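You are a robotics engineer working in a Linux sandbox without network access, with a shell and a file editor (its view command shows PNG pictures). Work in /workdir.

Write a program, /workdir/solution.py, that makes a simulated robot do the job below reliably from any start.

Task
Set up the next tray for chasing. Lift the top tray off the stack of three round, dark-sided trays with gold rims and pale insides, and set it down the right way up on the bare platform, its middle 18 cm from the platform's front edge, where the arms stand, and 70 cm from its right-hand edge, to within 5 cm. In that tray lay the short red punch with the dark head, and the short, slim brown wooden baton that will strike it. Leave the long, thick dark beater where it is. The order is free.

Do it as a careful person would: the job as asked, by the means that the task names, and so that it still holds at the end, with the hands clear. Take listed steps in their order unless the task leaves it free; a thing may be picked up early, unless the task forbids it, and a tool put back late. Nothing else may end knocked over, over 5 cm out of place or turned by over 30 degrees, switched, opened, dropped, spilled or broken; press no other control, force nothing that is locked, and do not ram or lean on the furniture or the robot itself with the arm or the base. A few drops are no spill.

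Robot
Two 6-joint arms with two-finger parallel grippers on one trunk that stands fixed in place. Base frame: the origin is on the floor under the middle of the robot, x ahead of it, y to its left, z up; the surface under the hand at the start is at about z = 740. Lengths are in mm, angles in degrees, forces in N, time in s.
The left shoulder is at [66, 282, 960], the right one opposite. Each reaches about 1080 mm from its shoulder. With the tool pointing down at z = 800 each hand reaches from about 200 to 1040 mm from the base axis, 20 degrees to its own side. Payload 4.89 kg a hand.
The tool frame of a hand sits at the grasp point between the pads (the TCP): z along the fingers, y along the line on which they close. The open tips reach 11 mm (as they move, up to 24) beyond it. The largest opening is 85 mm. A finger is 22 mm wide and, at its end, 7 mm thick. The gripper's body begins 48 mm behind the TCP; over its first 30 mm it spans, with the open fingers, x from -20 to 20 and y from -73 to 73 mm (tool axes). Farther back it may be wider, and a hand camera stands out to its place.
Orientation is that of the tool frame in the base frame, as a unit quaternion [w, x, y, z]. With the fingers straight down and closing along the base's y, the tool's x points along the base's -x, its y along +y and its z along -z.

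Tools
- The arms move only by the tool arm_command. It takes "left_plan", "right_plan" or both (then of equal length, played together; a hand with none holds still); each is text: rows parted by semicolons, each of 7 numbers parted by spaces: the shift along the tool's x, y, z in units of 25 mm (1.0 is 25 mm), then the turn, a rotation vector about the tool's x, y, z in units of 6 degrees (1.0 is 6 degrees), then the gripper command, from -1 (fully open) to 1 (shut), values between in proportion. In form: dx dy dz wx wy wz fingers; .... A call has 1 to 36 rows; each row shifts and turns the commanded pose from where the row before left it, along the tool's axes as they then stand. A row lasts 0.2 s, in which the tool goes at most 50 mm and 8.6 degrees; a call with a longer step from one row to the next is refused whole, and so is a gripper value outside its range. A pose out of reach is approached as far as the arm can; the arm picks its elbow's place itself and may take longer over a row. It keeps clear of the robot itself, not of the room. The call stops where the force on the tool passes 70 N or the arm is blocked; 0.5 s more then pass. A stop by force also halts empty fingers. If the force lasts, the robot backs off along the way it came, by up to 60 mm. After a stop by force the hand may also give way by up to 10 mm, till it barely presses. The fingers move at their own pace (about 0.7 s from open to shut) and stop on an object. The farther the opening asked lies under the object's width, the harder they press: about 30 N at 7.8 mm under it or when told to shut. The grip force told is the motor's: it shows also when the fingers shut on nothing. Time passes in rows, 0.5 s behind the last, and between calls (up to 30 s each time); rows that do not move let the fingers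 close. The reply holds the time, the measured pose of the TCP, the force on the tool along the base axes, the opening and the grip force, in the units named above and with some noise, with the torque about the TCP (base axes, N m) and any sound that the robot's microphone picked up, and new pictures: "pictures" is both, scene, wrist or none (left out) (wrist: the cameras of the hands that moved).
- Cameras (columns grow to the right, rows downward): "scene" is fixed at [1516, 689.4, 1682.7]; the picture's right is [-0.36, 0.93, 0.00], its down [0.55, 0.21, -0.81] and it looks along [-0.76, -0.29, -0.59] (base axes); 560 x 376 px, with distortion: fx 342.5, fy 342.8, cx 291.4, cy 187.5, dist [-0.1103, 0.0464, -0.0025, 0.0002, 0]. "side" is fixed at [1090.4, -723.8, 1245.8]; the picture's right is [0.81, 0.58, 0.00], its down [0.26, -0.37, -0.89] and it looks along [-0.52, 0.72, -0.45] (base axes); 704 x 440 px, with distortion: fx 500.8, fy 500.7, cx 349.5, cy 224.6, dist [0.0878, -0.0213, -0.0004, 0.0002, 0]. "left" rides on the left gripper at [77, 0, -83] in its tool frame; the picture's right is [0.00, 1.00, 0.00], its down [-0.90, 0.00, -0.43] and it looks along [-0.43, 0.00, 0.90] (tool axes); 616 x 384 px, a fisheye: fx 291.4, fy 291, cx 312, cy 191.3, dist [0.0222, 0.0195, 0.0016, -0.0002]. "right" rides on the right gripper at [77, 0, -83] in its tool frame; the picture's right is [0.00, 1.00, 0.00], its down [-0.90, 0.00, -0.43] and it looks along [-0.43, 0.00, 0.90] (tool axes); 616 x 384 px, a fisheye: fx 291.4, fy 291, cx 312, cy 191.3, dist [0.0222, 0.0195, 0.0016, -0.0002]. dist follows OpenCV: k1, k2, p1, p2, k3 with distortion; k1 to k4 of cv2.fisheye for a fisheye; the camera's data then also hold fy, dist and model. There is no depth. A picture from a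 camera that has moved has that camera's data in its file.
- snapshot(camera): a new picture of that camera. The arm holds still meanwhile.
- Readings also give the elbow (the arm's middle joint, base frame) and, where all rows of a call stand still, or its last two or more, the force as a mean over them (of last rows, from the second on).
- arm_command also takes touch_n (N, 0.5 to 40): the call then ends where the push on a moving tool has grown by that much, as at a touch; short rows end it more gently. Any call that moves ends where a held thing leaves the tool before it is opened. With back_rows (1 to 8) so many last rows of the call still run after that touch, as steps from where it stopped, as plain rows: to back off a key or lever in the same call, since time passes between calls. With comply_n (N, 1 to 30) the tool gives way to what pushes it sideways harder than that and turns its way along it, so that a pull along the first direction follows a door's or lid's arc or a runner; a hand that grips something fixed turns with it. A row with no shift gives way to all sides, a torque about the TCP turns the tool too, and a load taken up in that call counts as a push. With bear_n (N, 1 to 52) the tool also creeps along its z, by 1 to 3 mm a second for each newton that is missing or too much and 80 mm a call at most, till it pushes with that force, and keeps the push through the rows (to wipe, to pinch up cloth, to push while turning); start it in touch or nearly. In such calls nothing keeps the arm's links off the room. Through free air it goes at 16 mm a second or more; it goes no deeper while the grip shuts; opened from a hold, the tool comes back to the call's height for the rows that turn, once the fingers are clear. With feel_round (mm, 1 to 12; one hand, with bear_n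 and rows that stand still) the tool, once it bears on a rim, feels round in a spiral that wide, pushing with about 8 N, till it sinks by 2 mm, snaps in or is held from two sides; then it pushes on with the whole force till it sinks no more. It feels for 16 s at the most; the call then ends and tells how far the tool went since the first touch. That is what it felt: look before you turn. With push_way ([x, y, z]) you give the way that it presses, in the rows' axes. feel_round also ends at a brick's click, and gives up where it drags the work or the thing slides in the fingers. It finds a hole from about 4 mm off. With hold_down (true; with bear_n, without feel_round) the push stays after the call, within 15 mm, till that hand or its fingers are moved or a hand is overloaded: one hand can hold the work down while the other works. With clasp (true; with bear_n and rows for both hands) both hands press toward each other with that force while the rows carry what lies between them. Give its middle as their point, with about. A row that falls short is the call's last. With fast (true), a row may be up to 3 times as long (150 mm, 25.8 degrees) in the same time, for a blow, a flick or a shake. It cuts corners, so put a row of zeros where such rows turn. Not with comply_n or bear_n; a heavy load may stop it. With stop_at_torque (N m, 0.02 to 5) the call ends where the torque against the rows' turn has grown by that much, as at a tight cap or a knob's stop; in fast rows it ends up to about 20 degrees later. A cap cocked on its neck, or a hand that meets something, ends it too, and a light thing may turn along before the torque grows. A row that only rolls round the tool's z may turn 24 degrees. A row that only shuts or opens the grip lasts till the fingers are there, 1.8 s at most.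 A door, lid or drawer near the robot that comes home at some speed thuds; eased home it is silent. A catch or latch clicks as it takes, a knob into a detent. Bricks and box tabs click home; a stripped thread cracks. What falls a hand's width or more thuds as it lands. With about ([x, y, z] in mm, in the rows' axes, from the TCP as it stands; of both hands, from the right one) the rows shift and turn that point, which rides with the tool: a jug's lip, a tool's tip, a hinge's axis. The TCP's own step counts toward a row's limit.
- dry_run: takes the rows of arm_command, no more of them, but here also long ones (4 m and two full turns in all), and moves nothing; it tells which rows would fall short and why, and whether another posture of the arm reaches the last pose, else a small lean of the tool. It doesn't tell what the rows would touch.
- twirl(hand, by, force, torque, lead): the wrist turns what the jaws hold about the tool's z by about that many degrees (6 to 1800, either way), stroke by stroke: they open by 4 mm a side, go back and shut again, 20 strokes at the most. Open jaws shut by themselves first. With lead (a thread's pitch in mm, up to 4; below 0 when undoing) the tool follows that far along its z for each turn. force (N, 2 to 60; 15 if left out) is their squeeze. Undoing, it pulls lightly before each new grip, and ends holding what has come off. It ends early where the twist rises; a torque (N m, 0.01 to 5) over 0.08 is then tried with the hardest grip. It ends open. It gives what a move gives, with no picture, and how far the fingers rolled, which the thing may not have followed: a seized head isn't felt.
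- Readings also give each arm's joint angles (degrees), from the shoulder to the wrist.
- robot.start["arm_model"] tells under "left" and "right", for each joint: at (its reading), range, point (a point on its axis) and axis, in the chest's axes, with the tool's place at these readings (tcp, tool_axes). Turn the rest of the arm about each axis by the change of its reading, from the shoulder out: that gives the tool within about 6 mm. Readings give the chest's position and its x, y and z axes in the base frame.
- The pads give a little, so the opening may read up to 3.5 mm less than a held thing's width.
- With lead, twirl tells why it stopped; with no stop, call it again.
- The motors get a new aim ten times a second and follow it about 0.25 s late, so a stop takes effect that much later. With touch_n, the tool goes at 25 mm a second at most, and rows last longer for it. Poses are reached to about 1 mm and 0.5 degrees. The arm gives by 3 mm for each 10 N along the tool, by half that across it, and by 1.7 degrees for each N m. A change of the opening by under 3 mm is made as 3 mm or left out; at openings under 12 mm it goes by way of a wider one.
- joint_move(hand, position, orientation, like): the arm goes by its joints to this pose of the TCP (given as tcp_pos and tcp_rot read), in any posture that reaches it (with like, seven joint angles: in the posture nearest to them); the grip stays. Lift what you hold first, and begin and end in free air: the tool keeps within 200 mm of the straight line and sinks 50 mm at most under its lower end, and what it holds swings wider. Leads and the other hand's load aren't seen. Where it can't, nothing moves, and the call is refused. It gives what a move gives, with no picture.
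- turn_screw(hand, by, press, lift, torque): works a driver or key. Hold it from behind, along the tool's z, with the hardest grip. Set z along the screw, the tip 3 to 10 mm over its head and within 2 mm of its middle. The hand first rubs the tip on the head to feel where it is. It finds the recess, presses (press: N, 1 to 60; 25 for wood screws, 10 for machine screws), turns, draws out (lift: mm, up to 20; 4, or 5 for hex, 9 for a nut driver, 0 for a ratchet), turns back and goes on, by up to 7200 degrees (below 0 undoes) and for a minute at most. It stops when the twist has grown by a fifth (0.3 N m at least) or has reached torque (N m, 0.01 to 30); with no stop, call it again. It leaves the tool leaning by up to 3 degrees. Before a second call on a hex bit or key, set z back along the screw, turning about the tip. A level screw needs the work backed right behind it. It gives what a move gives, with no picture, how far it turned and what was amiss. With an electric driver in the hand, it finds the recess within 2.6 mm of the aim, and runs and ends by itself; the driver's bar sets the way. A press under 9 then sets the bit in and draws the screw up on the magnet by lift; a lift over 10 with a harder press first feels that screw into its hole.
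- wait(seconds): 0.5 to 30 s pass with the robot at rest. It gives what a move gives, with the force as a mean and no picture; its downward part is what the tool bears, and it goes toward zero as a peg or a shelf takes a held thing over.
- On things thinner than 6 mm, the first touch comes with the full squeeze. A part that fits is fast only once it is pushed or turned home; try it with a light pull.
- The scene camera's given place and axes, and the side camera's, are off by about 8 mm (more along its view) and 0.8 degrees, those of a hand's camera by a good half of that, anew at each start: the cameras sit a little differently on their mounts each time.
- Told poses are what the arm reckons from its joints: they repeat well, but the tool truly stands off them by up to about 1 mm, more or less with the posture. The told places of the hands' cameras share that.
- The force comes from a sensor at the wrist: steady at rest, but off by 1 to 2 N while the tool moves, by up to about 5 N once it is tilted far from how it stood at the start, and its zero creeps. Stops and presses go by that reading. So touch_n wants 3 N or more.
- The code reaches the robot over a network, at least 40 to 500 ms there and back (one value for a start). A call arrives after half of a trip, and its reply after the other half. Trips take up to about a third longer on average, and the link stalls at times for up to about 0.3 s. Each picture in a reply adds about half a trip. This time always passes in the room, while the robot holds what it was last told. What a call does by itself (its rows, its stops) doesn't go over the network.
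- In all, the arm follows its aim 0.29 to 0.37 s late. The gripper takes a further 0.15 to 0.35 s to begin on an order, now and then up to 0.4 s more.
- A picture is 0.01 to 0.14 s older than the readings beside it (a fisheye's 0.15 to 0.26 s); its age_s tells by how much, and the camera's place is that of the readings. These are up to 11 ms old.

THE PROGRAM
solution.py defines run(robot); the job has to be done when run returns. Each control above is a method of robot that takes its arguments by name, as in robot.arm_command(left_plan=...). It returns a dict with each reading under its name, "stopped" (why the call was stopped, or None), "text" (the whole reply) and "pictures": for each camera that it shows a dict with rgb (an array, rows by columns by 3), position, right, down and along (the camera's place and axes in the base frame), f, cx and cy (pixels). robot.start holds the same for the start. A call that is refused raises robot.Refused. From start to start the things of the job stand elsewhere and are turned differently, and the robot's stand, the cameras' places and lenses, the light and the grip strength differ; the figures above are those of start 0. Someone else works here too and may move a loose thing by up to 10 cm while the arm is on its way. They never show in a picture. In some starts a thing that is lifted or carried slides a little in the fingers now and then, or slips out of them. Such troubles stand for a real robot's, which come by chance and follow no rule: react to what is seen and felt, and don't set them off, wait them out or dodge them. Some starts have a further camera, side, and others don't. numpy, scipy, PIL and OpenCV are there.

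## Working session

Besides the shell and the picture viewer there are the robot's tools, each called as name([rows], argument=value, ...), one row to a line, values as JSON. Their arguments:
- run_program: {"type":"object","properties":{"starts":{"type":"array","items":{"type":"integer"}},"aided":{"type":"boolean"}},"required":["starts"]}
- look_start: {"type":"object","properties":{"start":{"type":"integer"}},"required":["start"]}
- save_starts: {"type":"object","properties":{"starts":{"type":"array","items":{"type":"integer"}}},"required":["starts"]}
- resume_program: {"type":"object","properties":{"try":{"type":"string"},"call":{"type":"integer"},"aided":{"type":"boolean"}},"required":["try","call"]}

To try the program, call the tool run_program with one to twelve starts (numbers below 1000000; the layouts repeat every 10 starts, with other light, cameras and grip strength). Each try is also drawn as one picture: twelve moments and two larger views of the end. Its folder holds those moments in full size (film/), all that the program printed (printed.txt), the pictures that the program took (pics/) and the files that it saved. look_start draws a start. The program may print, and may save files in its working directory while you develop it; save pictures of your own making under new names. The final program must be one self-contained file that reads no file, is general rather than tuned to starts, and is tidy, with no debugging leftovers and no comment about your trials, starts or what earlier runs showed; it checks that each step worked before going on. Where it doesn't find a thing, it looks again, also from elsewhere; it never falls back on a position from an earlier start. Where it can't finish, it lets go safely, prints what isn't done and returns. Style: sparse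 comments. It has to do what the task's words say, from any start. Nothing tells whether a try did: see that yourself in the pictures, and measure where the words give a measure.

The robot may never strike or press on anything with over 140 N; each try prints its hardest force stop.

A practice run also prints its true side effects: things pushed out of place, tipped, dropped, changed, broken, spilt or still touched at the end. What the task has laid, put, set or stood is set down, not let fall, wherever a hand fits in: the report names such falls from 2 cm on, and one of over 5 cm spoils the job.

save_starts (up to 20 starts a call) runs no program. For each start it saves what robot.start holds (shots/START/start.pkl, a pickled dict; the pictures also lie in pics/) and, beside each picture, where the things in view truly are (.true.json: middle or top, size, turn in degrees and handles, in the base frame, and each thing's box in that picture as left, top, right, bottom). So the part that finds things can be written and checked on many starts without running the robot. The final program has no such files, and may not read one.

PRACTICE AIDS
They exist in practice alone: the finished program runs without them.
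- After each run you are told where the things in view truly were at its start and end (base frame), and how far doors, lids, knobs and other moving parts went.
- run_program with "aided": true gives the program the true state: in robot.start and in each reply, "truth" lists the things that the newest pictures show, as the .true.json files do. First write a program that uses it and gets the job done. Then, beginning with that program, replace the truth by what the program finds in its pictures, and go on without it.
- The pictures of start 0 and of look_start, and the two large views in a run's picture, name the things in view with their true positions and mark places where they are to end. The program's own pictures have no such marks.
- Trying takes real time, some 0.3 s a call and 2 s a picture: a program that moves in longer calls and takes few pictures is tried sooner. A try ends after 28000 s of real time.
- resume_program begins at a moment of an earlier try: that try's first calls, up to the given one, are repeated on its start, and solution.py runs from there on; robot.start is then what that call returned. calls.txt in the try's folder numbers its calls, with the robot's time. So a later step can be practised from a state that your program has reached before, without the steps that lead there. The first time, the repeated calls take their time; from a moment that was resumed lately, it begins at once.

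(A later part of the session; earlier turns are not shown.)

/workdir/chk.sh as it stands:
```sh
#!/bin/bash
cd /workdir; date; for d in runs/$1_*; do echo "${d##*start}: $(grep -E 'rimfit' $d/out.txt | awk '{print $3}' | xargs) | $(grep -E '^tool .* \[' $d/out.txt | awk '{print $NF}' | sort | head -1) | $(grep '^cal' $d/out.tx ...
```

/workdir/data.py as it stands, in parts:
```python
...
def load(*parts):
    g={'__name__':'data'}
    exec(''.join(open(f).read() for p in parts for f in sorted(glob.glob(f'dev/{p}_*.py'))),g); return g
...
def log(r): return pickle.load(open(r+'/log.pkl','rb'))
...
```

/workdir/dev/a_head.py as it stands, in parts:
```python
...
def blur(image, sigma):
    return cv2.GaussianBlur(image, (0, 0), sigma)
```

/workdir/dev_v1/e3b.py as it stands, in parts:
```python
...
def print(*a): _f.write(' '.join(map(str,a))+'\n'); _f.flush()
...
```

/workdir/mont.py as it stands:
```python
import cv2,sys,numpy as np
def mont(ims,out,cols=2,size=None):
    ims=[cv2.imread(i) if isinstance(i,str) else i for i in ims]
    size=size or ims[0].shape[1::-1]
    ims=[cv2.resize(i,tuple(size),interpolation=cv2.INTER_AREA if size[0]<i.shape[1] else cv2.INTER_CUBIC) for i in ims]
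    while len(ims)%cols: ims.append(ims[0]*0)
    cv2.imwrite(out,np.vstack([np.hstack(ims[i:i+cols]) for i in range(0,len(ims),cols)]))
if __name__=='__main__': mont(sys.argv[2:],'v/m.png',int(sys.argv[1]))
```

run_program(starts=[1052,2063,3174,4285,5396,6407,7518,8629,9730,10841,21952,32064])

```text
start 1052: the program ran to its end; ended at 177 s after 61 calls; force stops 0; side effects: none; picture: runs/014_start1052/film.png
truly, at the start (base frame, mm): black footed tray middle [846.0, -245.0, 799.0], turned 0.0 degrees; platform front strip top [453.0, 485.0, 740.0], turned -90.0 degrees; short red punch middle [816.0, 28.0, 744.0], turned 66.0 degrees; short wooden baton middle [401.0, 281.0, 751.0], turned 48.0 degrees; tarnished brass plate middle [475.0, -430.0, 751.0], turned -90.0 degrees; black footed tray middle [847.0, -242.0, 782.0], turned -45.0 degrees; oilstone middle [750.0, -540.0, 757.0], turned 0.0 degrees; black footed tray middle [848.0, -240.0, 765.0], turned -90.0 degrees
truly, at the end (base frame, mm): black footed tray middle [496.0, 18.0, 765.0], turned 2.0 degrees; platform front strip top [453.0, 485.0, 740.0], turned -90.0 degrees; short red punch middle [547.0, -30.0, 761.0], turned 134.0 degrees; short wooden baton middle [494.0, 17.0, 768.0], turned 48.0 degrees; tarnished brass plate middle [475.0, -430.0, 751.0], turned -90.0 degrees
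Done: the tray is at its place, with the punch and the baton in it.

start 2063: the program ran to its end; ended at 157 s after 63 calls; force stops 0; side effects: none; picture: runs/014_start2063/film.png
truly, at the start (base frame, mm): black footed tray middle [796.0, -345.0, 799.0], turned 0.0 degrees; platform front strip top [403.0, 385.0, 740.0], turned -90.0 degrees; short red punch middle [766.0, -72.0, 744.0], turned 66.0 degrees; short wooden baton middle [314.0, 334.0, 751.0], turned -78.0 degrees; black footed tray middle [797.0, -342.0, 782.0], turned -45.0 degrees; oilstone middle [700.0, -640.0, 757.0], turned 0.0 degrees; black footed tray middle [798.0, -340.0, 765.0], turned -90.0 degrees; tarnished brass plate middle [425.0, -530.0, 751.0], turned -90.0 degrees; punch tin middle [880.0, -670.0, 775.0], turned -90.0 degrees
truly, at the end (base frame, mm): black footed tray middle [447.0, -82.0, 765.0], turned 0.0 degrees; platform front strip top [403.0, 385.0, 740.0], turned -90.0 degrees; short red punch middle [509.0, -67.0, 761.0], turned 14.0 degrees; short wooden baton middle [445.0, -79.0, 768.0], turned -78.0 degrees; tarnished brass plate middle [425.0, -530.0, 751.0], turned -90.0 degrees
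Done: the tray is at its place, with the punch and the baton in it.

start 3174: the program ran to its end; ended at 159 s after 67 calls; force stops 0; side effects: none; picture: runs/014_start3174/film.png
truly, at the start (base frame, mm): black footed tray middle [746.0, -244.0, 799.0], turned 0.0 degrees; platform front strip top [353.0, 485.0, 740.0], turned -90.0 degrees; short red punch middle [716.0, 28.0, 744.0], turned 66.0 degrees; short wooden baton middle [290.0, 319.0, 751.0], turned -95.0 degrees; black footed tray middle [747.0, -242.0, 782.0], turned -45.0 degrees; dark wooden beater middle [726.0, 161.0, 766.0], turned 35.0 degrees; black footed tray middle [748.0, -240.0, 765.0], turned -90.0 degrees; tarnished brass plate middle [375.0, -430.0, 751.0], turned -90.0 degrees; oilstone middle [650.0, -540.0, 757.0], turned 0.0 degrees
truly, at the end (base frame, mm): black footed tray middle [400.0, 18.0, 765.0], turned 1.0 degrees; platform front strip top [353.0, 485.0, 740.0], turned -90.0 degrees; short red punch middle [331.0, 21.0, 761.0], turned -1.0 degrees; short wooden baton middle [402.0, 19.0, 768.0], turned -96.0 degrees; tarnished brass plate middle [375.0, -430.0, 751.0], turned -90.0 degrees
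Done: the tray is at its place, with the punch and the baton in it.

start 4285: the program ran to its end; ended at 150 s after 61 calls; force stops 0; side effects: none; picture: runs/014_start4285/film.png
truly, at the start (base frame, mm): black footed tray middle [746.0, -194.0, 799.0], turned 0.0 degrees; platform front strip top [353.0, 535.0, 740.0], turned -90.0 degrees; short red punch middle [716.0, 78.0, 744.0], turned 66.0 degrees; short wooden baton middle [388.0, 338.0, 751.0], turned 134.0 degrees; dark wooden beater middle [726.0, 211.0, 766.0], turned 35.0 degrees; red graver middle [893.0, 488.0, 915.0], turned 53.0 degrees; tarnished brass plate middle [375.0, -380.0, 751.0], turned -90.0 degrees; black footed tray middle [747.0, -192.0, 782.0], turned -45.0 degrees; black footed tray middle [748.0, -190.0, 765.0], turned -90.0 degrees
truly, at the end (base frame, mm): black footed tray middle [401.0, 67.0, 765.0], turned 4.0 degrees; platform front strip top [353.0, 535.0, 740.0], turned -90.0 degrees; short red punch middle [447.0, 110.0, 761.0], turned 45.0 degrees; short wooden baton middle [397.0, 70.0, 768.0], turned 134.0 degrees; oilstone middle [650.0, -490.0, 757.0], turned 0.0 degrees; tarnished brass plate middle [375.0, -380.0, 751.0], turned -90.0 degrees
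Done: the tray is at its place, with the punch and the baton in it.

start 5396: the program ran to its end; ended at 170 s after 61 calls; force stops 0; side effects: none; picture: runs/014_start5396/film.png
truly, at the start (base frame, mm): black footed tray middle [746.0, -244.0, 799.0], turned 0.0 degrees; platform front strip top [353.0, 485.0, 740.0], turned -90.0 degrees; short red punch middle [716.0, 28.0, 744.0], turned 66.0 degrees; short wooden baton middle [409.0, 317.0, 751.0], turned -100.0 degrees; black footed tray middle [747.0, -242.0, 782.0], turned -45.0 degrees; black footed tray middle [748.0, -240.0, 765.0], turned -90.0 degrees; oilstone middle [650.0, -540.0, 757.0], turned 0.0 degrees; tarnished brass plate middle [375.0, -430.0, 751.0], turned -90.0 degrees; punch tin middle [830.0, -570.0, 775.0], turned -90.0 degrees; dark wooden beater middle [726.0, 161.0, 766.0], turned 35.0 degrees
truly, at the end (base frame, mm): black footed tray middle [399.0, 20.0, 765.0], turned 3.0 degrees; platform front strip top [353.0, 485.0, 740.0], turned -90.0 degrees; short red punch middle [470.0, 19.0, 761.0], turned 0.0 degrees; short wooden baton middle [399.0, 22.0, 768.0], turned -100.0 degrees; tarnished brass plate middle [375.0, -430.0, 751.0], turned -90.0 degrees
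Done: the tray is at its place, with the punch and the baton in it.

start 6407: the program ran to its end; ended at 150 s after 61 calls; force stops 0; side effects: none; picture: runs/014_start6407/film.png
truly, at the start (base frame, mm): black footed tray middle [846.0, -245.0, 799.0], turned 0.0 degrees; platform front strip top [453.0, 485.0, 740.0], turned -90.0 degrees; short red punch middle [816.0, 28.0, 744.0], turned 66.0 degrees; short wooden baton middle [471.0, 381.0, 751.0], turned 129.0 degrees; tarnished brass plate middle [475.0, -430.0, 751.0], turned -90.0 degrees; black footed tray middle [847.0, -242.0, 782.0], turned -45.0 degrees; dark wooden beater middle [826.0, 161.0, 766.0], turned 35.0 degrees
truly, at the end (base frame, mm): black footed tray middle [491.0, 17.0, 765.0], turned 4.0 degrees; platform front strip top [453.0, 485.0, 740.0], turned -90.0 degrees; short red punch middle [443.0, -35.0, 761.0], turned 45.0 degrees; short wooden baton middle [490.0, 17.0, 768.0], turned 129.0 degrees; tarnished brass plate middle [475.0, -430.0, 751.0], turned -90.0 degrees
Done: the tray is at its place, with the punch and the baton in it.

start 7518: the program ran to its end; ended at 160 s after 61 calls; force stops 0; side effects: none; picture: runs/014_start7518/film.png
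truly, at the start (base frame, mm): black footed tray middle [746.0, -194.0, 799.0], turned 0.0 degrees; platform front strip top [353.0, 535.0, 740.0], turned -90.0 degrees; short red punch middle [716.0, 78.0, 744.0], turned 66.0 degrees; short wooden baton middle [408.0, 361.0, 751.0], turned 92.0 degrees; black footed tray middle [747.0, -192.0, 782.0], turned -45.0 degrees; red graver middle [893.0, 488.0, 915.0], turned 53.0 degrees; black footed tray middle [748.0, -190.0, 765.0], turned -90.0 degrees; dark wooden beater middle [726.0, 211.0, 766.0], turned 35.0 degrees; oilstone middle [650.0, -490.0, 757.0], turned 0.0 degrees; tarnished brass plate middle [375.0, -380.0, 751.0], turned -90.0 degrees; big engraved tray middle [1012.0, 533.0, 936.0], turned -78.0 degrees; punch tin middle [830.0, -520.0, 775.0], turned -90.0 degrees
truly, at the end (base frame, mm): black footed tray middle [397.0, 67.0, 765.0], turned 1.0 degrees; platform front strip top [353.0, 535.0, 740.0], turned -90.0 degrees; short red punch middle [462.0, 66.0, 761.0], turned 0.0 degrees; short wooden baton middle [396.0, 69.0, 768.0], turned 92.0 degrees; tarnished brass plate middle [375.0, -380.0, 751.0], turned -90.0 degrees; oilstone middle [650.0, -490.0, 757.0], turned 0.0 degrees
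Done: the tray is at its place, with the punch and the baton in it.

start 8629: the program ran to its end; ended at 168 s after 62 calls; force stops 0; side effects: none; picture: runs/014_start8629/film.png
truly, at the start (base frame, mm): black footed tray middle [746.0, -244.0, 799.0], turned 0.0 degrees; platform front strip top [353.0, 485.0, 740.0], turned -90.0 degrees; short red punch middle [716.0, 28.0, 744.0], turned 66.0 degrees; short wooden baton middle [325.0, 469.0, 751.0], turned 51.0 degrees; black footed tray middle [747.0, -242.0, 782.0], turned -45.0 degrees; black footed tray middle [748.0, -240.0, 765.0], turned -90.0 degrees; dark wooden beater middle [726.0, 161.0, 766.0], turned 35.0 degrees; oilstone middle [650.0, -540.0, 757.0], turned 0.0 degrees; tarnished brass plate middle [375.0, -430.0, 751.0], turned -90.0 degrees
truly, at the end (base frame, mm): black footed tray middle [403.0, 21.0, 765.0], turned 3.0 degrees; platform front strip top [353.0, 485.0, 740.0], turned -90.0 degrees; short red punch middle [455.0, -26.0, 761.0], turned 135.0 degrees; short wooden baton middle [402.0, 19.0, 768.0], turned 51.0 degrees; tarnished brass plate middle [375.0, -430.0, 751.0], turned -90.0 degrees
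Done: the tray is at its place, with the punch and the baton in it.

start 9730: the program ran to its end; ended at 176 s after 61 calls; force stops 0; side effects: none; picture: runs/014_start9730/film.png
truly, at the start (base frame, mm): black footed tray middle [796.0, -195.0, 799.0], turned 0.0 degrees; platform front strip top [403.0, 535.0, 740.0], turned -90.0 degrees; short red punch middle [766.0, 78.0, 744.0], turned 66.0 degrees; short wooden baton middle [341.0, 359.0, 751.0], turned -18.0 degrees; tarnished brass plate middle [425.0, -380.0, 751.0], turned -90.0 degrees; black footed tray middle [797.0, -192.0, 782.0], turned -45.0 degrees; dark wooden beater middle [776.0, 211.0, 766.0], turned 35.0 degrees; black footed tray middle [798.0, -190.0, 765.0], turned -90.0 degrees
truly, at the end (base frame, mm): black footed tray middle [450.0, 68.0, 765.0], turned 2.0 degrees; platform front strip top [403.0, 535.0, 740.0], turned -90.0 degrees; short red punch middle [423.0, 4.0, 761.0], turned 67.0 degrees; short wooden baton middle [448.0, 69.0, 768.0], turned -18.0 degrees; tarnished brass plate middle [425.0, -380.0, 751.0], turned -90.0 degrees
Done: the tray is at its place, with the punch and the baton in it.

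start 10841: the program ran to its end; ended at 152 s after 61 calls; force stops 0; side effects: none; picture: runs/014_start10841/film.png
truly, at the start (base frame, mm): black footed tray middle [796.0, -245.0, 799.0], turned 0.0 degrees; platform front strip top [403.0, 485.0, 740.0], turned -90.0 degrees; short red punch middle [766.0, 28.0, 744.0], turned 66.0 degrees; short wooden baton middle [333.0, 463.0, 751.0], turned 121.0 degrees; black footed tray middle [797.0, -242.0, 782.0], turned -45.0 degrees; black footed tray middle [798.0, -240.0, 765.0], turned -90.0 degrees; dark wooden beater middle [776.0, 161.0, 766.0], turned 35.0 degrees; tarnished brass plate middle [425.0, -430.0, 751.0], turned -90.0 degrees
truly, at the end (base frame, mm): black footed tray middle [455.0, 19.0, 765.0], turned 3.0 degrees; platform front strip top [403.0, 485.0, 740.0], turned -90.0 degrees; short red punch middle [510.0, 51.0, 761.0], turned 30.0 degrees; short wooden baton middle [454.0, 19.0, 768.0], turned 121.0 degrees; tarnished brass plate middle [425.0, -430.0, 751.0], turned -90.0 degrees
Done: the tray is at its place, with the punch and the baton in it.

start 21952: the program ran to its end; ended at 163 s after 61 calls; force stops 0; side effects: none; picture: runs/014_start21952/film.png
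truly, at the start (base frame, mm): black footed tray middle [846.0, -244.0, 799.0], turned 0.0 degrees; platform front strip top [453.0, 485.0, 740.0], turned -90.0 degrees; short red punch middle [816.0, 28.0, 744.0], turned 66.0 degrees; short wooden baton middle [401.0, 281.0, 751.0], turned 48.0 degrees; tarnished brass plate middle [475.0, -430.0, 751.0], turned -90.0 degrees; black footed tray middle [847.0, -242.0, 782.0], turned -45.0 degrees; oilstone middle [750.0, -540.0, 757.0], turned 0.0 degrees; black footed tray middle [848.0, -240.0, 765.0], turned -90.0 degrees
truly, at the end (base frame, mm): black footed tray middle [500.0, 20.0, 765.0], turned 1.0 degrees; platform front strip top [453.0, 485.0, 740.0], turned -90.0 degrees; short red punch middle [546.0, -27.0, 761.0], turned 135.0 degrees; short wooden baton middle [498.0, 19.0, 768.0], turned 48.0 degrees; tarnished brass plate middle [475.0, -430.0, 751.0], turned -90.0 degrees
Done: the tray is at its place, with the punch and the baton in it.

start 32064: the program ran to its end; ended at 175 s after 67 calls; force stops 0; side effects: none; picture: runs/014_start32064/film.png
truly, at the start (base frame, mm): black footed tray middle [746.0, -244.0, 799.0], turned 0.0 degrees; platform front strip top [353.0, 485.0, 740.0], turned -90.0 degrees; short red punch middle [716.0, 28.0, 744.0], turned 66.0 degrees; short wooden baton middle [290.0, 319.0, 751.0], turned -95.0 degrees; black footed tray middle [747.0, -242.0, 782.0], turned -45.0 degrees; black footed tray middle [748.0, -240.0, 765.0], turned -90.0 degrees; dark wooden beater middle [726.0, 161.0, 766.0], turned 35.0 degrees; oilstone middle [650.0, -540.0, 757.0], turned 0.0 degrees; punch tin middle [830.0, -570.0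, 775.0], turned -90.0 degrees; brown felt block middle [940.0, -480.0, 760.0], turned -5.0 degrees
truly, at the end (base frame, mm): black footed tray middle [395.0, 18.0, 765.0], turned 2.0 degrees; platform front strip top [353.0, 485.0, 740.0], turned -90.0 degrees; short red punch middle [325.0, 14.0, 761.0], turned 0.0 degrees; short wooden baton middle [393.0, 18.0, 768.0], turned -96.0 degrees; tarnished brass plate middle [375.0, -430.0, 751.0], turned -90.0 degrees
Done: the tray is at its place, with the punch and the baton in it.
```

```bash
/workdir/chk.sh 014
```

```text
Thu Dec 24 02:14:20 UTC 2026
1052: 0.56 0.71 | 0.83 | 740.6 640)
10841: 0.61 0.62 | 0.88 | 740.091)
2063: 0.55 0.73 | 0.77 | 739.1 567)
21952: 0.60 0.68 | 0.86 | 739.7 616)
3174: 0.56 0.60 | 0.82 | 739.9 452)
32064: 0.58 0.66 | 0.82 | 739.5 519)
4285: 0.55 0.69 | 0.88 | 739.6529)
5396: 0.58 0.64 | 0.87 | 740.2 324)
6407: 0.57 0.67 | 0.90 | 738.5 621)
7518: 0.58 0.66 | 0.89 | 740.0 511)
8629: 0.59 0.65 | 0.88 | 739.2 492)
9730: 0.57 0.70 | 0.87 | 739.4 636)
```

save_starts(starts=[100,101,102,103,104,105,106,107,108,109,110,111,112,113,114,115,116,117,118,119])

```text
shots/100: start.pkl, pics/000_scene.true.json, pics/000_right.true.json, pics/000_left.true.json, pics/000_side.true.json
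shots/101: start.pkl, pics/000_scene.true.json, pics/000_right.true.json, pics/000_left.true.json, pics/000_side.true.json
shots/102: start.pkl, pics/000_scene.true.json, pics/000_right.true.json, pics/000_left.true.json, pics/000_side.true.json
shots/103: start.pkl, pics/000_scene.true.json, pics/000_right.true.json, pics/000_left.true.json, pics/000_side.true.json
shots/104: start.pkl, pics/000_scene.true.json, pics/000_right.true.json, pics/000_left.true.json, pics/000_side.true.json
shots/105: start.pkl, pics/000_scene.true.json, pics/000_right.true.json, pics/000_left.true.json, pics/000_side.true.json
shots/106: start.pkl, pics/000_scene.true.json, pics/000_right.true.json, pics/000_left.true.json, pics/000_side.true.json
shots/107: start.pkl, pics/000_scene.true.json, pics/000_right.true.json, pics/000_left.true.json, pics/000_side.true.json
shots/108: start.pkl, pics/000_scene.true.json, pics/000_right.true.json, pics/000_left.true.json, pics/000_side.true.json
shots/109: start.pkl, pics/000_scene.true.json, pics/000_right.true.json, pics/000_left.true.json, pics/000_side.true.json
shots/110: start.pkl, pics/000_scene.true.json, pics/000_right.true.json, pics/000_left.true.json, pics/000_side.true.json
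shots/111: start.pkl, pics/000_scene.true.json, pics/000_right.true.json, pics/000_left.true.json, pics/000_side.true.json
shots/112: start.pkl, pics/000_scene.true.json, pics/000_right.true.json, pics/000_left.true.json, pics/000_side.true.json
shots/113: start.pkl, pics/000_scene.true.json, pics/000_right.true.json, pics/000_left.true.json, pics/000_side.true.json
shots/114: start.pkl, pics/000_scene.true.json, pics/000_right.true.json, pics/000_left.true.json, pics/000_side.true.json
shots/115: start.pkl, pics/000_scene.true.json, pics/000_right.true.json, pics/000_left.true.json, pics/000_side.true.json
shots/116: start.pkl, pics/000_scene.true.json, pics/000_right.true.json, pics/000_left.true.json, pics/000_side.true.json
shots/117: start.pkl, pics/000_scene.true.json, pics/000_right.true.json, pics/000_left.true.json, pics/000_side.true.json
shots/118: start.pkl, pics/000_scene.true.json, pics/000_right.true.json, pics/000_left.true.json, pics/000_side.true.json
shots/119: start.pkl, pics/000_scene.true.json, pics/000_right.true.json, pics/000_left.true.json, pics/000_side.true.json
```

```bash
cd /workdir && ls shots/100 shots/100/pics && cat data.py
```

```text
shots/100:
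pics
start.pkl

shots/100/pics:
000_left.json
000_left.png
000_left.true.json
000_right.json
000_right.png
000_right.true.json
000_scene.json
000_scene.png
000_scene.true.json
000_side.json
000_side.png
000_side.true.json
import pickle,glob,numpy as np,cv2,sys,time
from mont import mont
def load(*parts):
    g={'__name__':'data'}
    exec(''.join(open(f).read() for p in parts for f in sorted(glob.glob(f'dev/{p}_*.py'))),g); return g
RUNS=sorted(glob.glob('runs/00[46]_*'))
def log(r): return pickle.load(open(r+'/log.pkl','rb'))
def bgr(a): return np.ascontiguousarray(np.clip(a,0,255).astype(np.uint8)[...,::-1])
OPENING={'pregrasp':26,'held':18,'over':18}
np.set_printoptions(precision=1,suppress=True,linewidth=200)
def views(G,tags=None,runs=None):
    C=pickle.load(open('cal.pkl','rb'))
    for r in runs or RUNS:
        TR={}
        for tag,P,T in log(r):
            for t in T: TR[t['name'].split()[-1] + ('' if 'footed' not in t['name'] or abs(t['yaw'])<20 else str(int(t['yaw'])))+('big' if 'big' in t['name'] else '')]=t
            if tags and tag not in tags: continue
            for h in ('left','right'):
                if h in P: yield r,tag,h,G['View'](P[h],OPENING.get(tag,85),C[r][0][h]),dict(TR),C[r][1]
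```

save_starts(starts=[120,121,122,123,124,125,126,127,128,129,130,131,132,133,134,135,136,137,138,139])

```text
shots/120: start.pkl, pics/000_scene.true.json, pics/000_right.true.json, pics/000_left.true.json, pics/000_side.true.json
shots/121: start.pkl, pics/000_scene.true.json, pics/000_right.true.json, pics/000_left.true.json, pics/000_side.true.json
shots/122: start.pkl, pics/000_scene.true.json, pics/000_right.true.json, pics/000_left.true.json, pics/000_side.true.json
shots/123: start.pkl, pics/000_scene.true.json, pics/000_right.true.json, pics/000_left.true.json, pics/000_side.true.json
shots/124: start.pkl, pics/000_scene.true.json, pics/000_right.true.json, pics/000_left.true.json, pics/000_side.true.json
shots/125: start.pkl, pics/000_scene.true.json, pics/000_right.true.json, pics/000_left.true.json, pics/000_side.true.json
shots/126: start.pkl, pics/000_scene.true.json, pics/000_right.true.json, pics/000_left.true.json, pics/000_side.true.json
shots/127: start.pkl, pics/000_scene.true.json, pics/000_right.true.json, pics/000_left.true.json, pics/000_side.true.json
shots/128: start.pkl, pics/000_scene.true.json, pics/000_right.true.json, pics/000_left.true.json, pics/000_side.true.json
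shots/129: start.pkl, pics/000_scene.true.json, pics/000_right.true.json, pics/000_left.true.json, pics/000_side.true.json
shots/130: start.pkl, pics/000_scene.true.json, pics/000_right.true.json, pics/000_left.true.json, pics/000_side.true.json
shots/131: start.pkl, pics/000_scene.true.json, pics/000_right.true.json, pics/000_left.true.json, pics/000_side.true.json
shots/132: start.pkl, pics/000_scene.true.json, pics/000_right.true.json, pics/000_left.true.json, pics/000_side.true.json
shots/133: start.pkl, pics/000_scene.true.json, pics/000_right.true.json, pics/000_left.true.json, pics/000_side.true.json
shots/134: start.pkl, pics/000_scene.true.json, pics/000_right.true.json, pics/000_left.true.json, pics/000_side.true.json
shots/135: start.pkl, pics/000_scene.true.json, pics/000_right.true.json, pics/000_left.true.json, pics/000_side.true.json
shots/136: start.pkl, pics/000_scene.true.json, pics/000_right.true.json, pics/000_left.true.json, pics/000_side.true.json
shots/137: start.pkl, pics/000_scene.true.json, pics/000_right.true.json, pics/000_left.true.json, pics/000_side.true.json
shots/138: start.pkl, pics/000_scene.true.json, pics/000_right.true.json, pics/000_left.true.json, pics/000_side.true.json
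shots/139: start.pkl, pics/000_scene.true.json, pics/000_right.true.json, pics/000_left.true.json, pics/000_side.true.json
```

save_starts(starts=[140,141,142,143,144,145,146,147,148,149,150,151,152,153,154,155,156,157,158,159])

```text
shots/140: start.pkl, pics/000_scene.true.json, pics/000_right.true.json, pics/000_left.true.json, pics/000_side.true.json
shots/141: start.pkl, pics/000_scene.true.json, pics/000_right.true.json, pics/000_left.true.json, pics/000_side.true.json
shots/142: start.pkl, pics/000_scene.true.json, pics/000_right.true.json, pics/000_left.true.json, pics/000_side.true.json
shots/143: start.pkl, pics/000_scene.true.json, pics/000_right.true.json, pics/000_left.true.json, pics/000_side.true.json
shots/144: start.pkl, pics/000_scene.true.json, pics/000_right.true.json, pics/000_left.true.json, pics/000_side.true.json
shots/145: start.pkl, pics/000_scene.true.json, pics/000_right.true.json, pics/000_left.true.json, pics/000_side.true.json
shots/146: start.pkl, pics/000_scene.true.json, pics/000_right.true.json, pics/000_left.true.json, pics/000_side.true.json
shots/147: start.pkl, pics/000_scene.true.json, pics/000_right.true.json, pics/000_left.true.json, pics/000_side.true.json
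shots/148: start.pkl, pics/000_scene.true.json, pics/000_right.true.json, pics/000_left.true.json, pics/000_side.true.json
shots/149: start.pkl, pics/000_scene.true.json, pics/000_right.true.json, pics/000_left.true.json, pics/000_side.true.json
shots/150: start.pkl, pics/000_scene.true.json, pics/000_right.true.json, pics/000_left.true.json, pics/000_side.true.json
shots/151: start.pkl, pics/000_scene.true.json, pics/000_right.true.json, pics/000_left.true.json, pics/000_side.true.json
shots/152: start.pkl, pics/000_scene.true.json, pics/000_right.true.json, pics/000_left.true.json, pics/000_side.true.json
shots/153: start.pkl, pics/000_scene.true.json, pics/000_right.true.json, pics/000_left.true.json, pics/000_side.true.json
shots/154: start.pkl, pics/000_scene.true.json, pics/000_right.true.json, pics/000_left.true.json, pics/000_side.true.json
shots/155: start.pkl, pics/000_scene.true.json, pics/000_right.true.json, pics/000_left.true.json, pics/000_side.true.json
shots/156: start.pkl, pics/000_scene.true.json, pics/000_right.true.json, pics/000_left.true.json, pics/000_side.true.json
shots/157: start.pkl, pics/000_scene.true.json, pics/000_right.true.json, pics/000_left.true.json, pics/000_side.true.json
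shots/158: start.pkl, pics/000_scene.true.json, pics/000_right.true.json, pics/000_left.true.json, pics/000_side.true.json
shots/159: start.pkl, pics/000_scene.true.json, pics/000_right.true.json, pics/000_left.true.json, pics/000_side.true.json
```

save_starts(starts=[160,161,162,163,164,165,166,167,168,169,170,171,172,173,174,175,176,177,178,179])

```text
shots/160: start.pkl, pics/000_scene.true.json, pics/000_right.true.json, pics/000_left.true.json, pics/000_side.true.json
shots/161: start.pkl, pics/000_scene.true.json, pics/000_right.true.json, pics/000_left.true.json, pics/000_side.true.json
shots/162: start.pkl, pics/000_scene.true.json, pics/000_right.true.json, pics/000_left.true.json, pics/000_side.true.json
shots/163: start.pkl, pics/000_scene.true.json, pics/000_right.true.json, pics/000_left.true.json, pics/000_side.true.json
shots/164: start.pkl, pics/000_scene.true.json, pics/000_right.true.json, pics/000_left.true.json, pics/000_side.true.json
shots/165: start.pkl, pics/000_scene.true.json, pics/000_right.true.json, pics/000_left.true.json, pics/000_side.true.json
shots/166: start.pkl, pics/000_scene.true.json, pics/000_right.true.json, pics/000_left.true.json, pics/000_side.true.json
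shots/167: start.pkl, pics/000_scene.true.json, pics/000_right.true.json, pics/000_left.true.json, pics/000_side.true.json
shots/168: start.pkl, pics/000_scene.true.json, pics/000_right.true.json, pics/000_left.true.json, pics/000_side.true.json
shots/169: start.pkl, pics/000_scene.true.json, pics/000_right.true.json, pics/000_left.true.json, pics/000_side.true.json
shots/170: start.pkl, pics/000_scene.true.json, pics/000_right.true.json, pics/000_left.true.json, pics/000_side.true.json
shots/171: start.pkl, pics/000_scene.true.json, pics/000_right.true.json, pics/000_left.true.json, pics/000_side.true.json
shots/172: start.pkl, pics/000_scene.true.json, pics/000_right.true.json, pics/000_left.true.json, pics/000_side.true.json
shots/173: start.pkl, pics/000_scene.true.json, pics/000_right.true.json, pics/000_left.true.json, pics/000_side.true.json
shots/174: start.pkl, pics/000_scene.true.json, pics/000_right.true.json, pics/000_left.true.json, pics/000_side.true.json
shots/175: start.pkl, pics/000_scene.true.json, pics/000_right.true.json, pics/000_left.true.json, pics/000_side.true.json
shots/176: start.pkl, pics/000_scene.true.json, pics/000_right.true.json, pics/000_left.true.json, pics/000_side.true.json
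shots/177: start.pkl, pics/000_scene.true.json, pics/000_right.true.json, pics/000_left.true.json, pics/000_side.true.json
shots/178: start.pkl, pics/000_scene.true.json, pics/000_right.true.json, pics/000_left.true.json, pics/000_side.true.json
shots/179: start.pkl, pics/000_scene.true.json, pics/000_right.true.json, pics/000_left.true.json, pics/000_side.true.json
```

save_starts(starts=[180,181,182,183,184,185,186,187,188,189,190,191,192,193,194,195,196,197,198,199])

```text
shots/180: start.pkl, pics/000_scene.true.json, pics/000_right.true.json, pics/000_left.true.json, pics/000_side.true.json
shots/181: start.pkl, pics/000_scene.true.json, pics/000_right.true.json, pics/000_left.true.json, pics/000_side.true.json
shots/182: start.pkl, pics/000_scene.true.json, pics/000_right.true.json, pics/000_left.true.json, pics/000_side.true.json
shots/183: start.pkl, pics/000_scene.true.json, pics/000_right.true.json, pics/000_left.true.json, pics/000_side.true.json
shots/184: start.pkl, pics/000_scene.true.json, pics/000_right.true.json, pics/000_left.true.json, pics/000_side.true.json
shots/185: start.pkl, pics/000_scene.true.json, pics/000_right.true.json, pics/000_left.true.json, pics/000_side.true.json
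shots/186: start.pkl, pics/000_scene.true.json, pics/000_right.true.json, pics/000_left.true.json, pics/000_side.true.json
shots/187: start.pkl, pics/000_scene.true.json, pics/000_right.true.json, pics/000_left.true.json, pics/000_side.true.json
shots/188: start.pkl, pics/000_scene.true.json, pics/000_right.true.json, pics/000_left.true.json, pics/000_side.true.json
shots/189: start.pkl, pics/000_scene.true.json, pics/000_right.true.json, pics/000_left.true.json, pics/000_side.true.json
shots/190: start.pkl, pics/000_scene.true.json, pics/000_right.true.json, pics/000_left.true.json, pics/000_side.true.json
shots/191: start.pkl, pics/000_scene.true.json, pics/000_right.true.json, pics/000_left.true.json, pics/000_side.true.json
shots/192: start.pkl, pics/000_scene.true.json, pics/000_right.true.json, pics/000_left.true.json, pics/000_side.true.json
shots/193: start.pkl, pics/000_scene.true.json, pics/000_right.true.json, pics/000_left.true.json, pics/000_side.true.json
shots/194: start.pkl, pics/000_scene.true.json, pics/000_right.true.json, pics/000_left.true.json, pics/000_side.true.json
shots/195: start.pkl, pics/000_scene.true.json, pics/000_right.true.json, pics/000_left.true.json, pics/000_side.true.json
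shots/196: start.pkl, pics/000_scene.true.json, pics/000_right.true.json, pics/000_left.true.json, pics/000_side.true.json
shots/197: start.pkl, pics/000_scene.true.json, pics/000_right.true.json, pics/000_left.true.json, pics/000_side.true.json
shots/198: start.pkl, pics/000_scene.true.json, pics/000_right.true.json, pics/000_left.true.json, pics/000_side.true.json
shots/199: start.pkl, pics/000_scene.true.json, pics/000_right.true.json, pics/000_left.true.json, pics/000_side.true.json
```

```bash
cd /workdir && cat > t_light.py <<'EOF'
from data import *
import json
from multiprocessing import Pool
G=load('a','b','c','d')
def one(s):
    S=pickle.load(open(f'shots/{s}/start.pkl','rb')); row=[s]
    T={}
    for f in glob.glob(f'shots/{s}/pics/*.true.json'):
        for t in json.load(open(f))['things']: T.setdefault(t['name'],t)
    for h in ('left','right'):
        v=G['View'](S['pictures'][h],85,np.zeros(6))
        st=np.array(T['platform front strip']['top'][:2])
        p=G['Plan'](v,st+([60,-200] if h=='left' else [150,-680]),90,740,2)
        m=np.median(p.rgb[p.seen],0) if p.seen.any() else np.full(3,np.nan)
        g=v.rgb.mean(-1); noise=np.median(np.abs(g-cv2.blur(g,(3,3)))[v.clear>0])
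        row+=[m.mean(),100*np.log(m[0]/m[2]),noise*10,100*(v.rgb.max(-1)>=254)[v.clear>0].mean()]
    return row
with Pool(4) as P: R=np.array(P.map(one,list(range(20))+list(range(100,200))))
for k,n in enumerate(['Lbright','Lcast','Lnoise','Lclip','Rbright','Rcast','Rnoise','Rclip'],1):
    ok=R[~np.isnan(R[:,k])]; o=ok[np.argsort(ok[:,k])]
    print(n,len(ok),'med %.1f'%np.median(o[:,k]),'low',[(int(r[0]),round(float(r[k]),1)) for r in o[:3]],'high',[(int(r[0]),round(float(r[k]),1)) for r in o[-3:]])
EOF
python3 t_light.py
```

```text
Lbright 120 med 172.3 low [(186, 87.3), (195, 114.1), (163, 132.8)] high [(110, 213.6), (160, 214.6), (132, 215.1)]
Lcast 120 med 19.4 low [(148, 5.5), (151, 7.3), (139, 10.2)] high [(13, 26.7), (122, 26.7), (118, 28.2)]
Lnoise 120 med 10.4 low [(108, 5.9), (181, 6.3), (13, 6.3)] high [(183, 15.9), (115, 16.3), (102, 17.8)]
Lclip 120 med 0.0 low [(2, 0.0), (6, 0.0), (9, 0.0)] high [(160, 8.4), (132, 11.0), (110, 13.0)]
Rbright 120 med 177.7 low [(165, 122.6), (124, 133.4), (198, 140.6)] high [(122, 215.1), (167, 239.1), (137, 251.4)]
Rcast 120 med 7.8 low [(179, -10.7), (5, -3.7), (115, -2.5)] high [(123, 15.6), (176, 15.8), (12, 21.0)]
Rnoise 120 med 10.2 low [(192, 5.2), (179, 5.2), (188, 5.6)] high [(146, 16.3), (156, 16.7), (0, 16.7)]
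Rclip 120 med 3.2 low [(0, 0.0), (3, 0.0), (7, 0.0)] high [(8, 9.4), (103, 11.1), (167, 13.9)]
```

```bash
cd /workdir && python3 - <<'EOF'
from mont import mont
mont([f'shots/{s}/pics/000_{h}.png' for s,h in [(186,'left'),(195,'left'),(132,'left'),(110,'left'),(148,'left'),(137,'right'),(167,'right'),(165,'right'),(179,'right')]],'v/m.png',3,(462,288))
EOF
```

```text
(no output)
```

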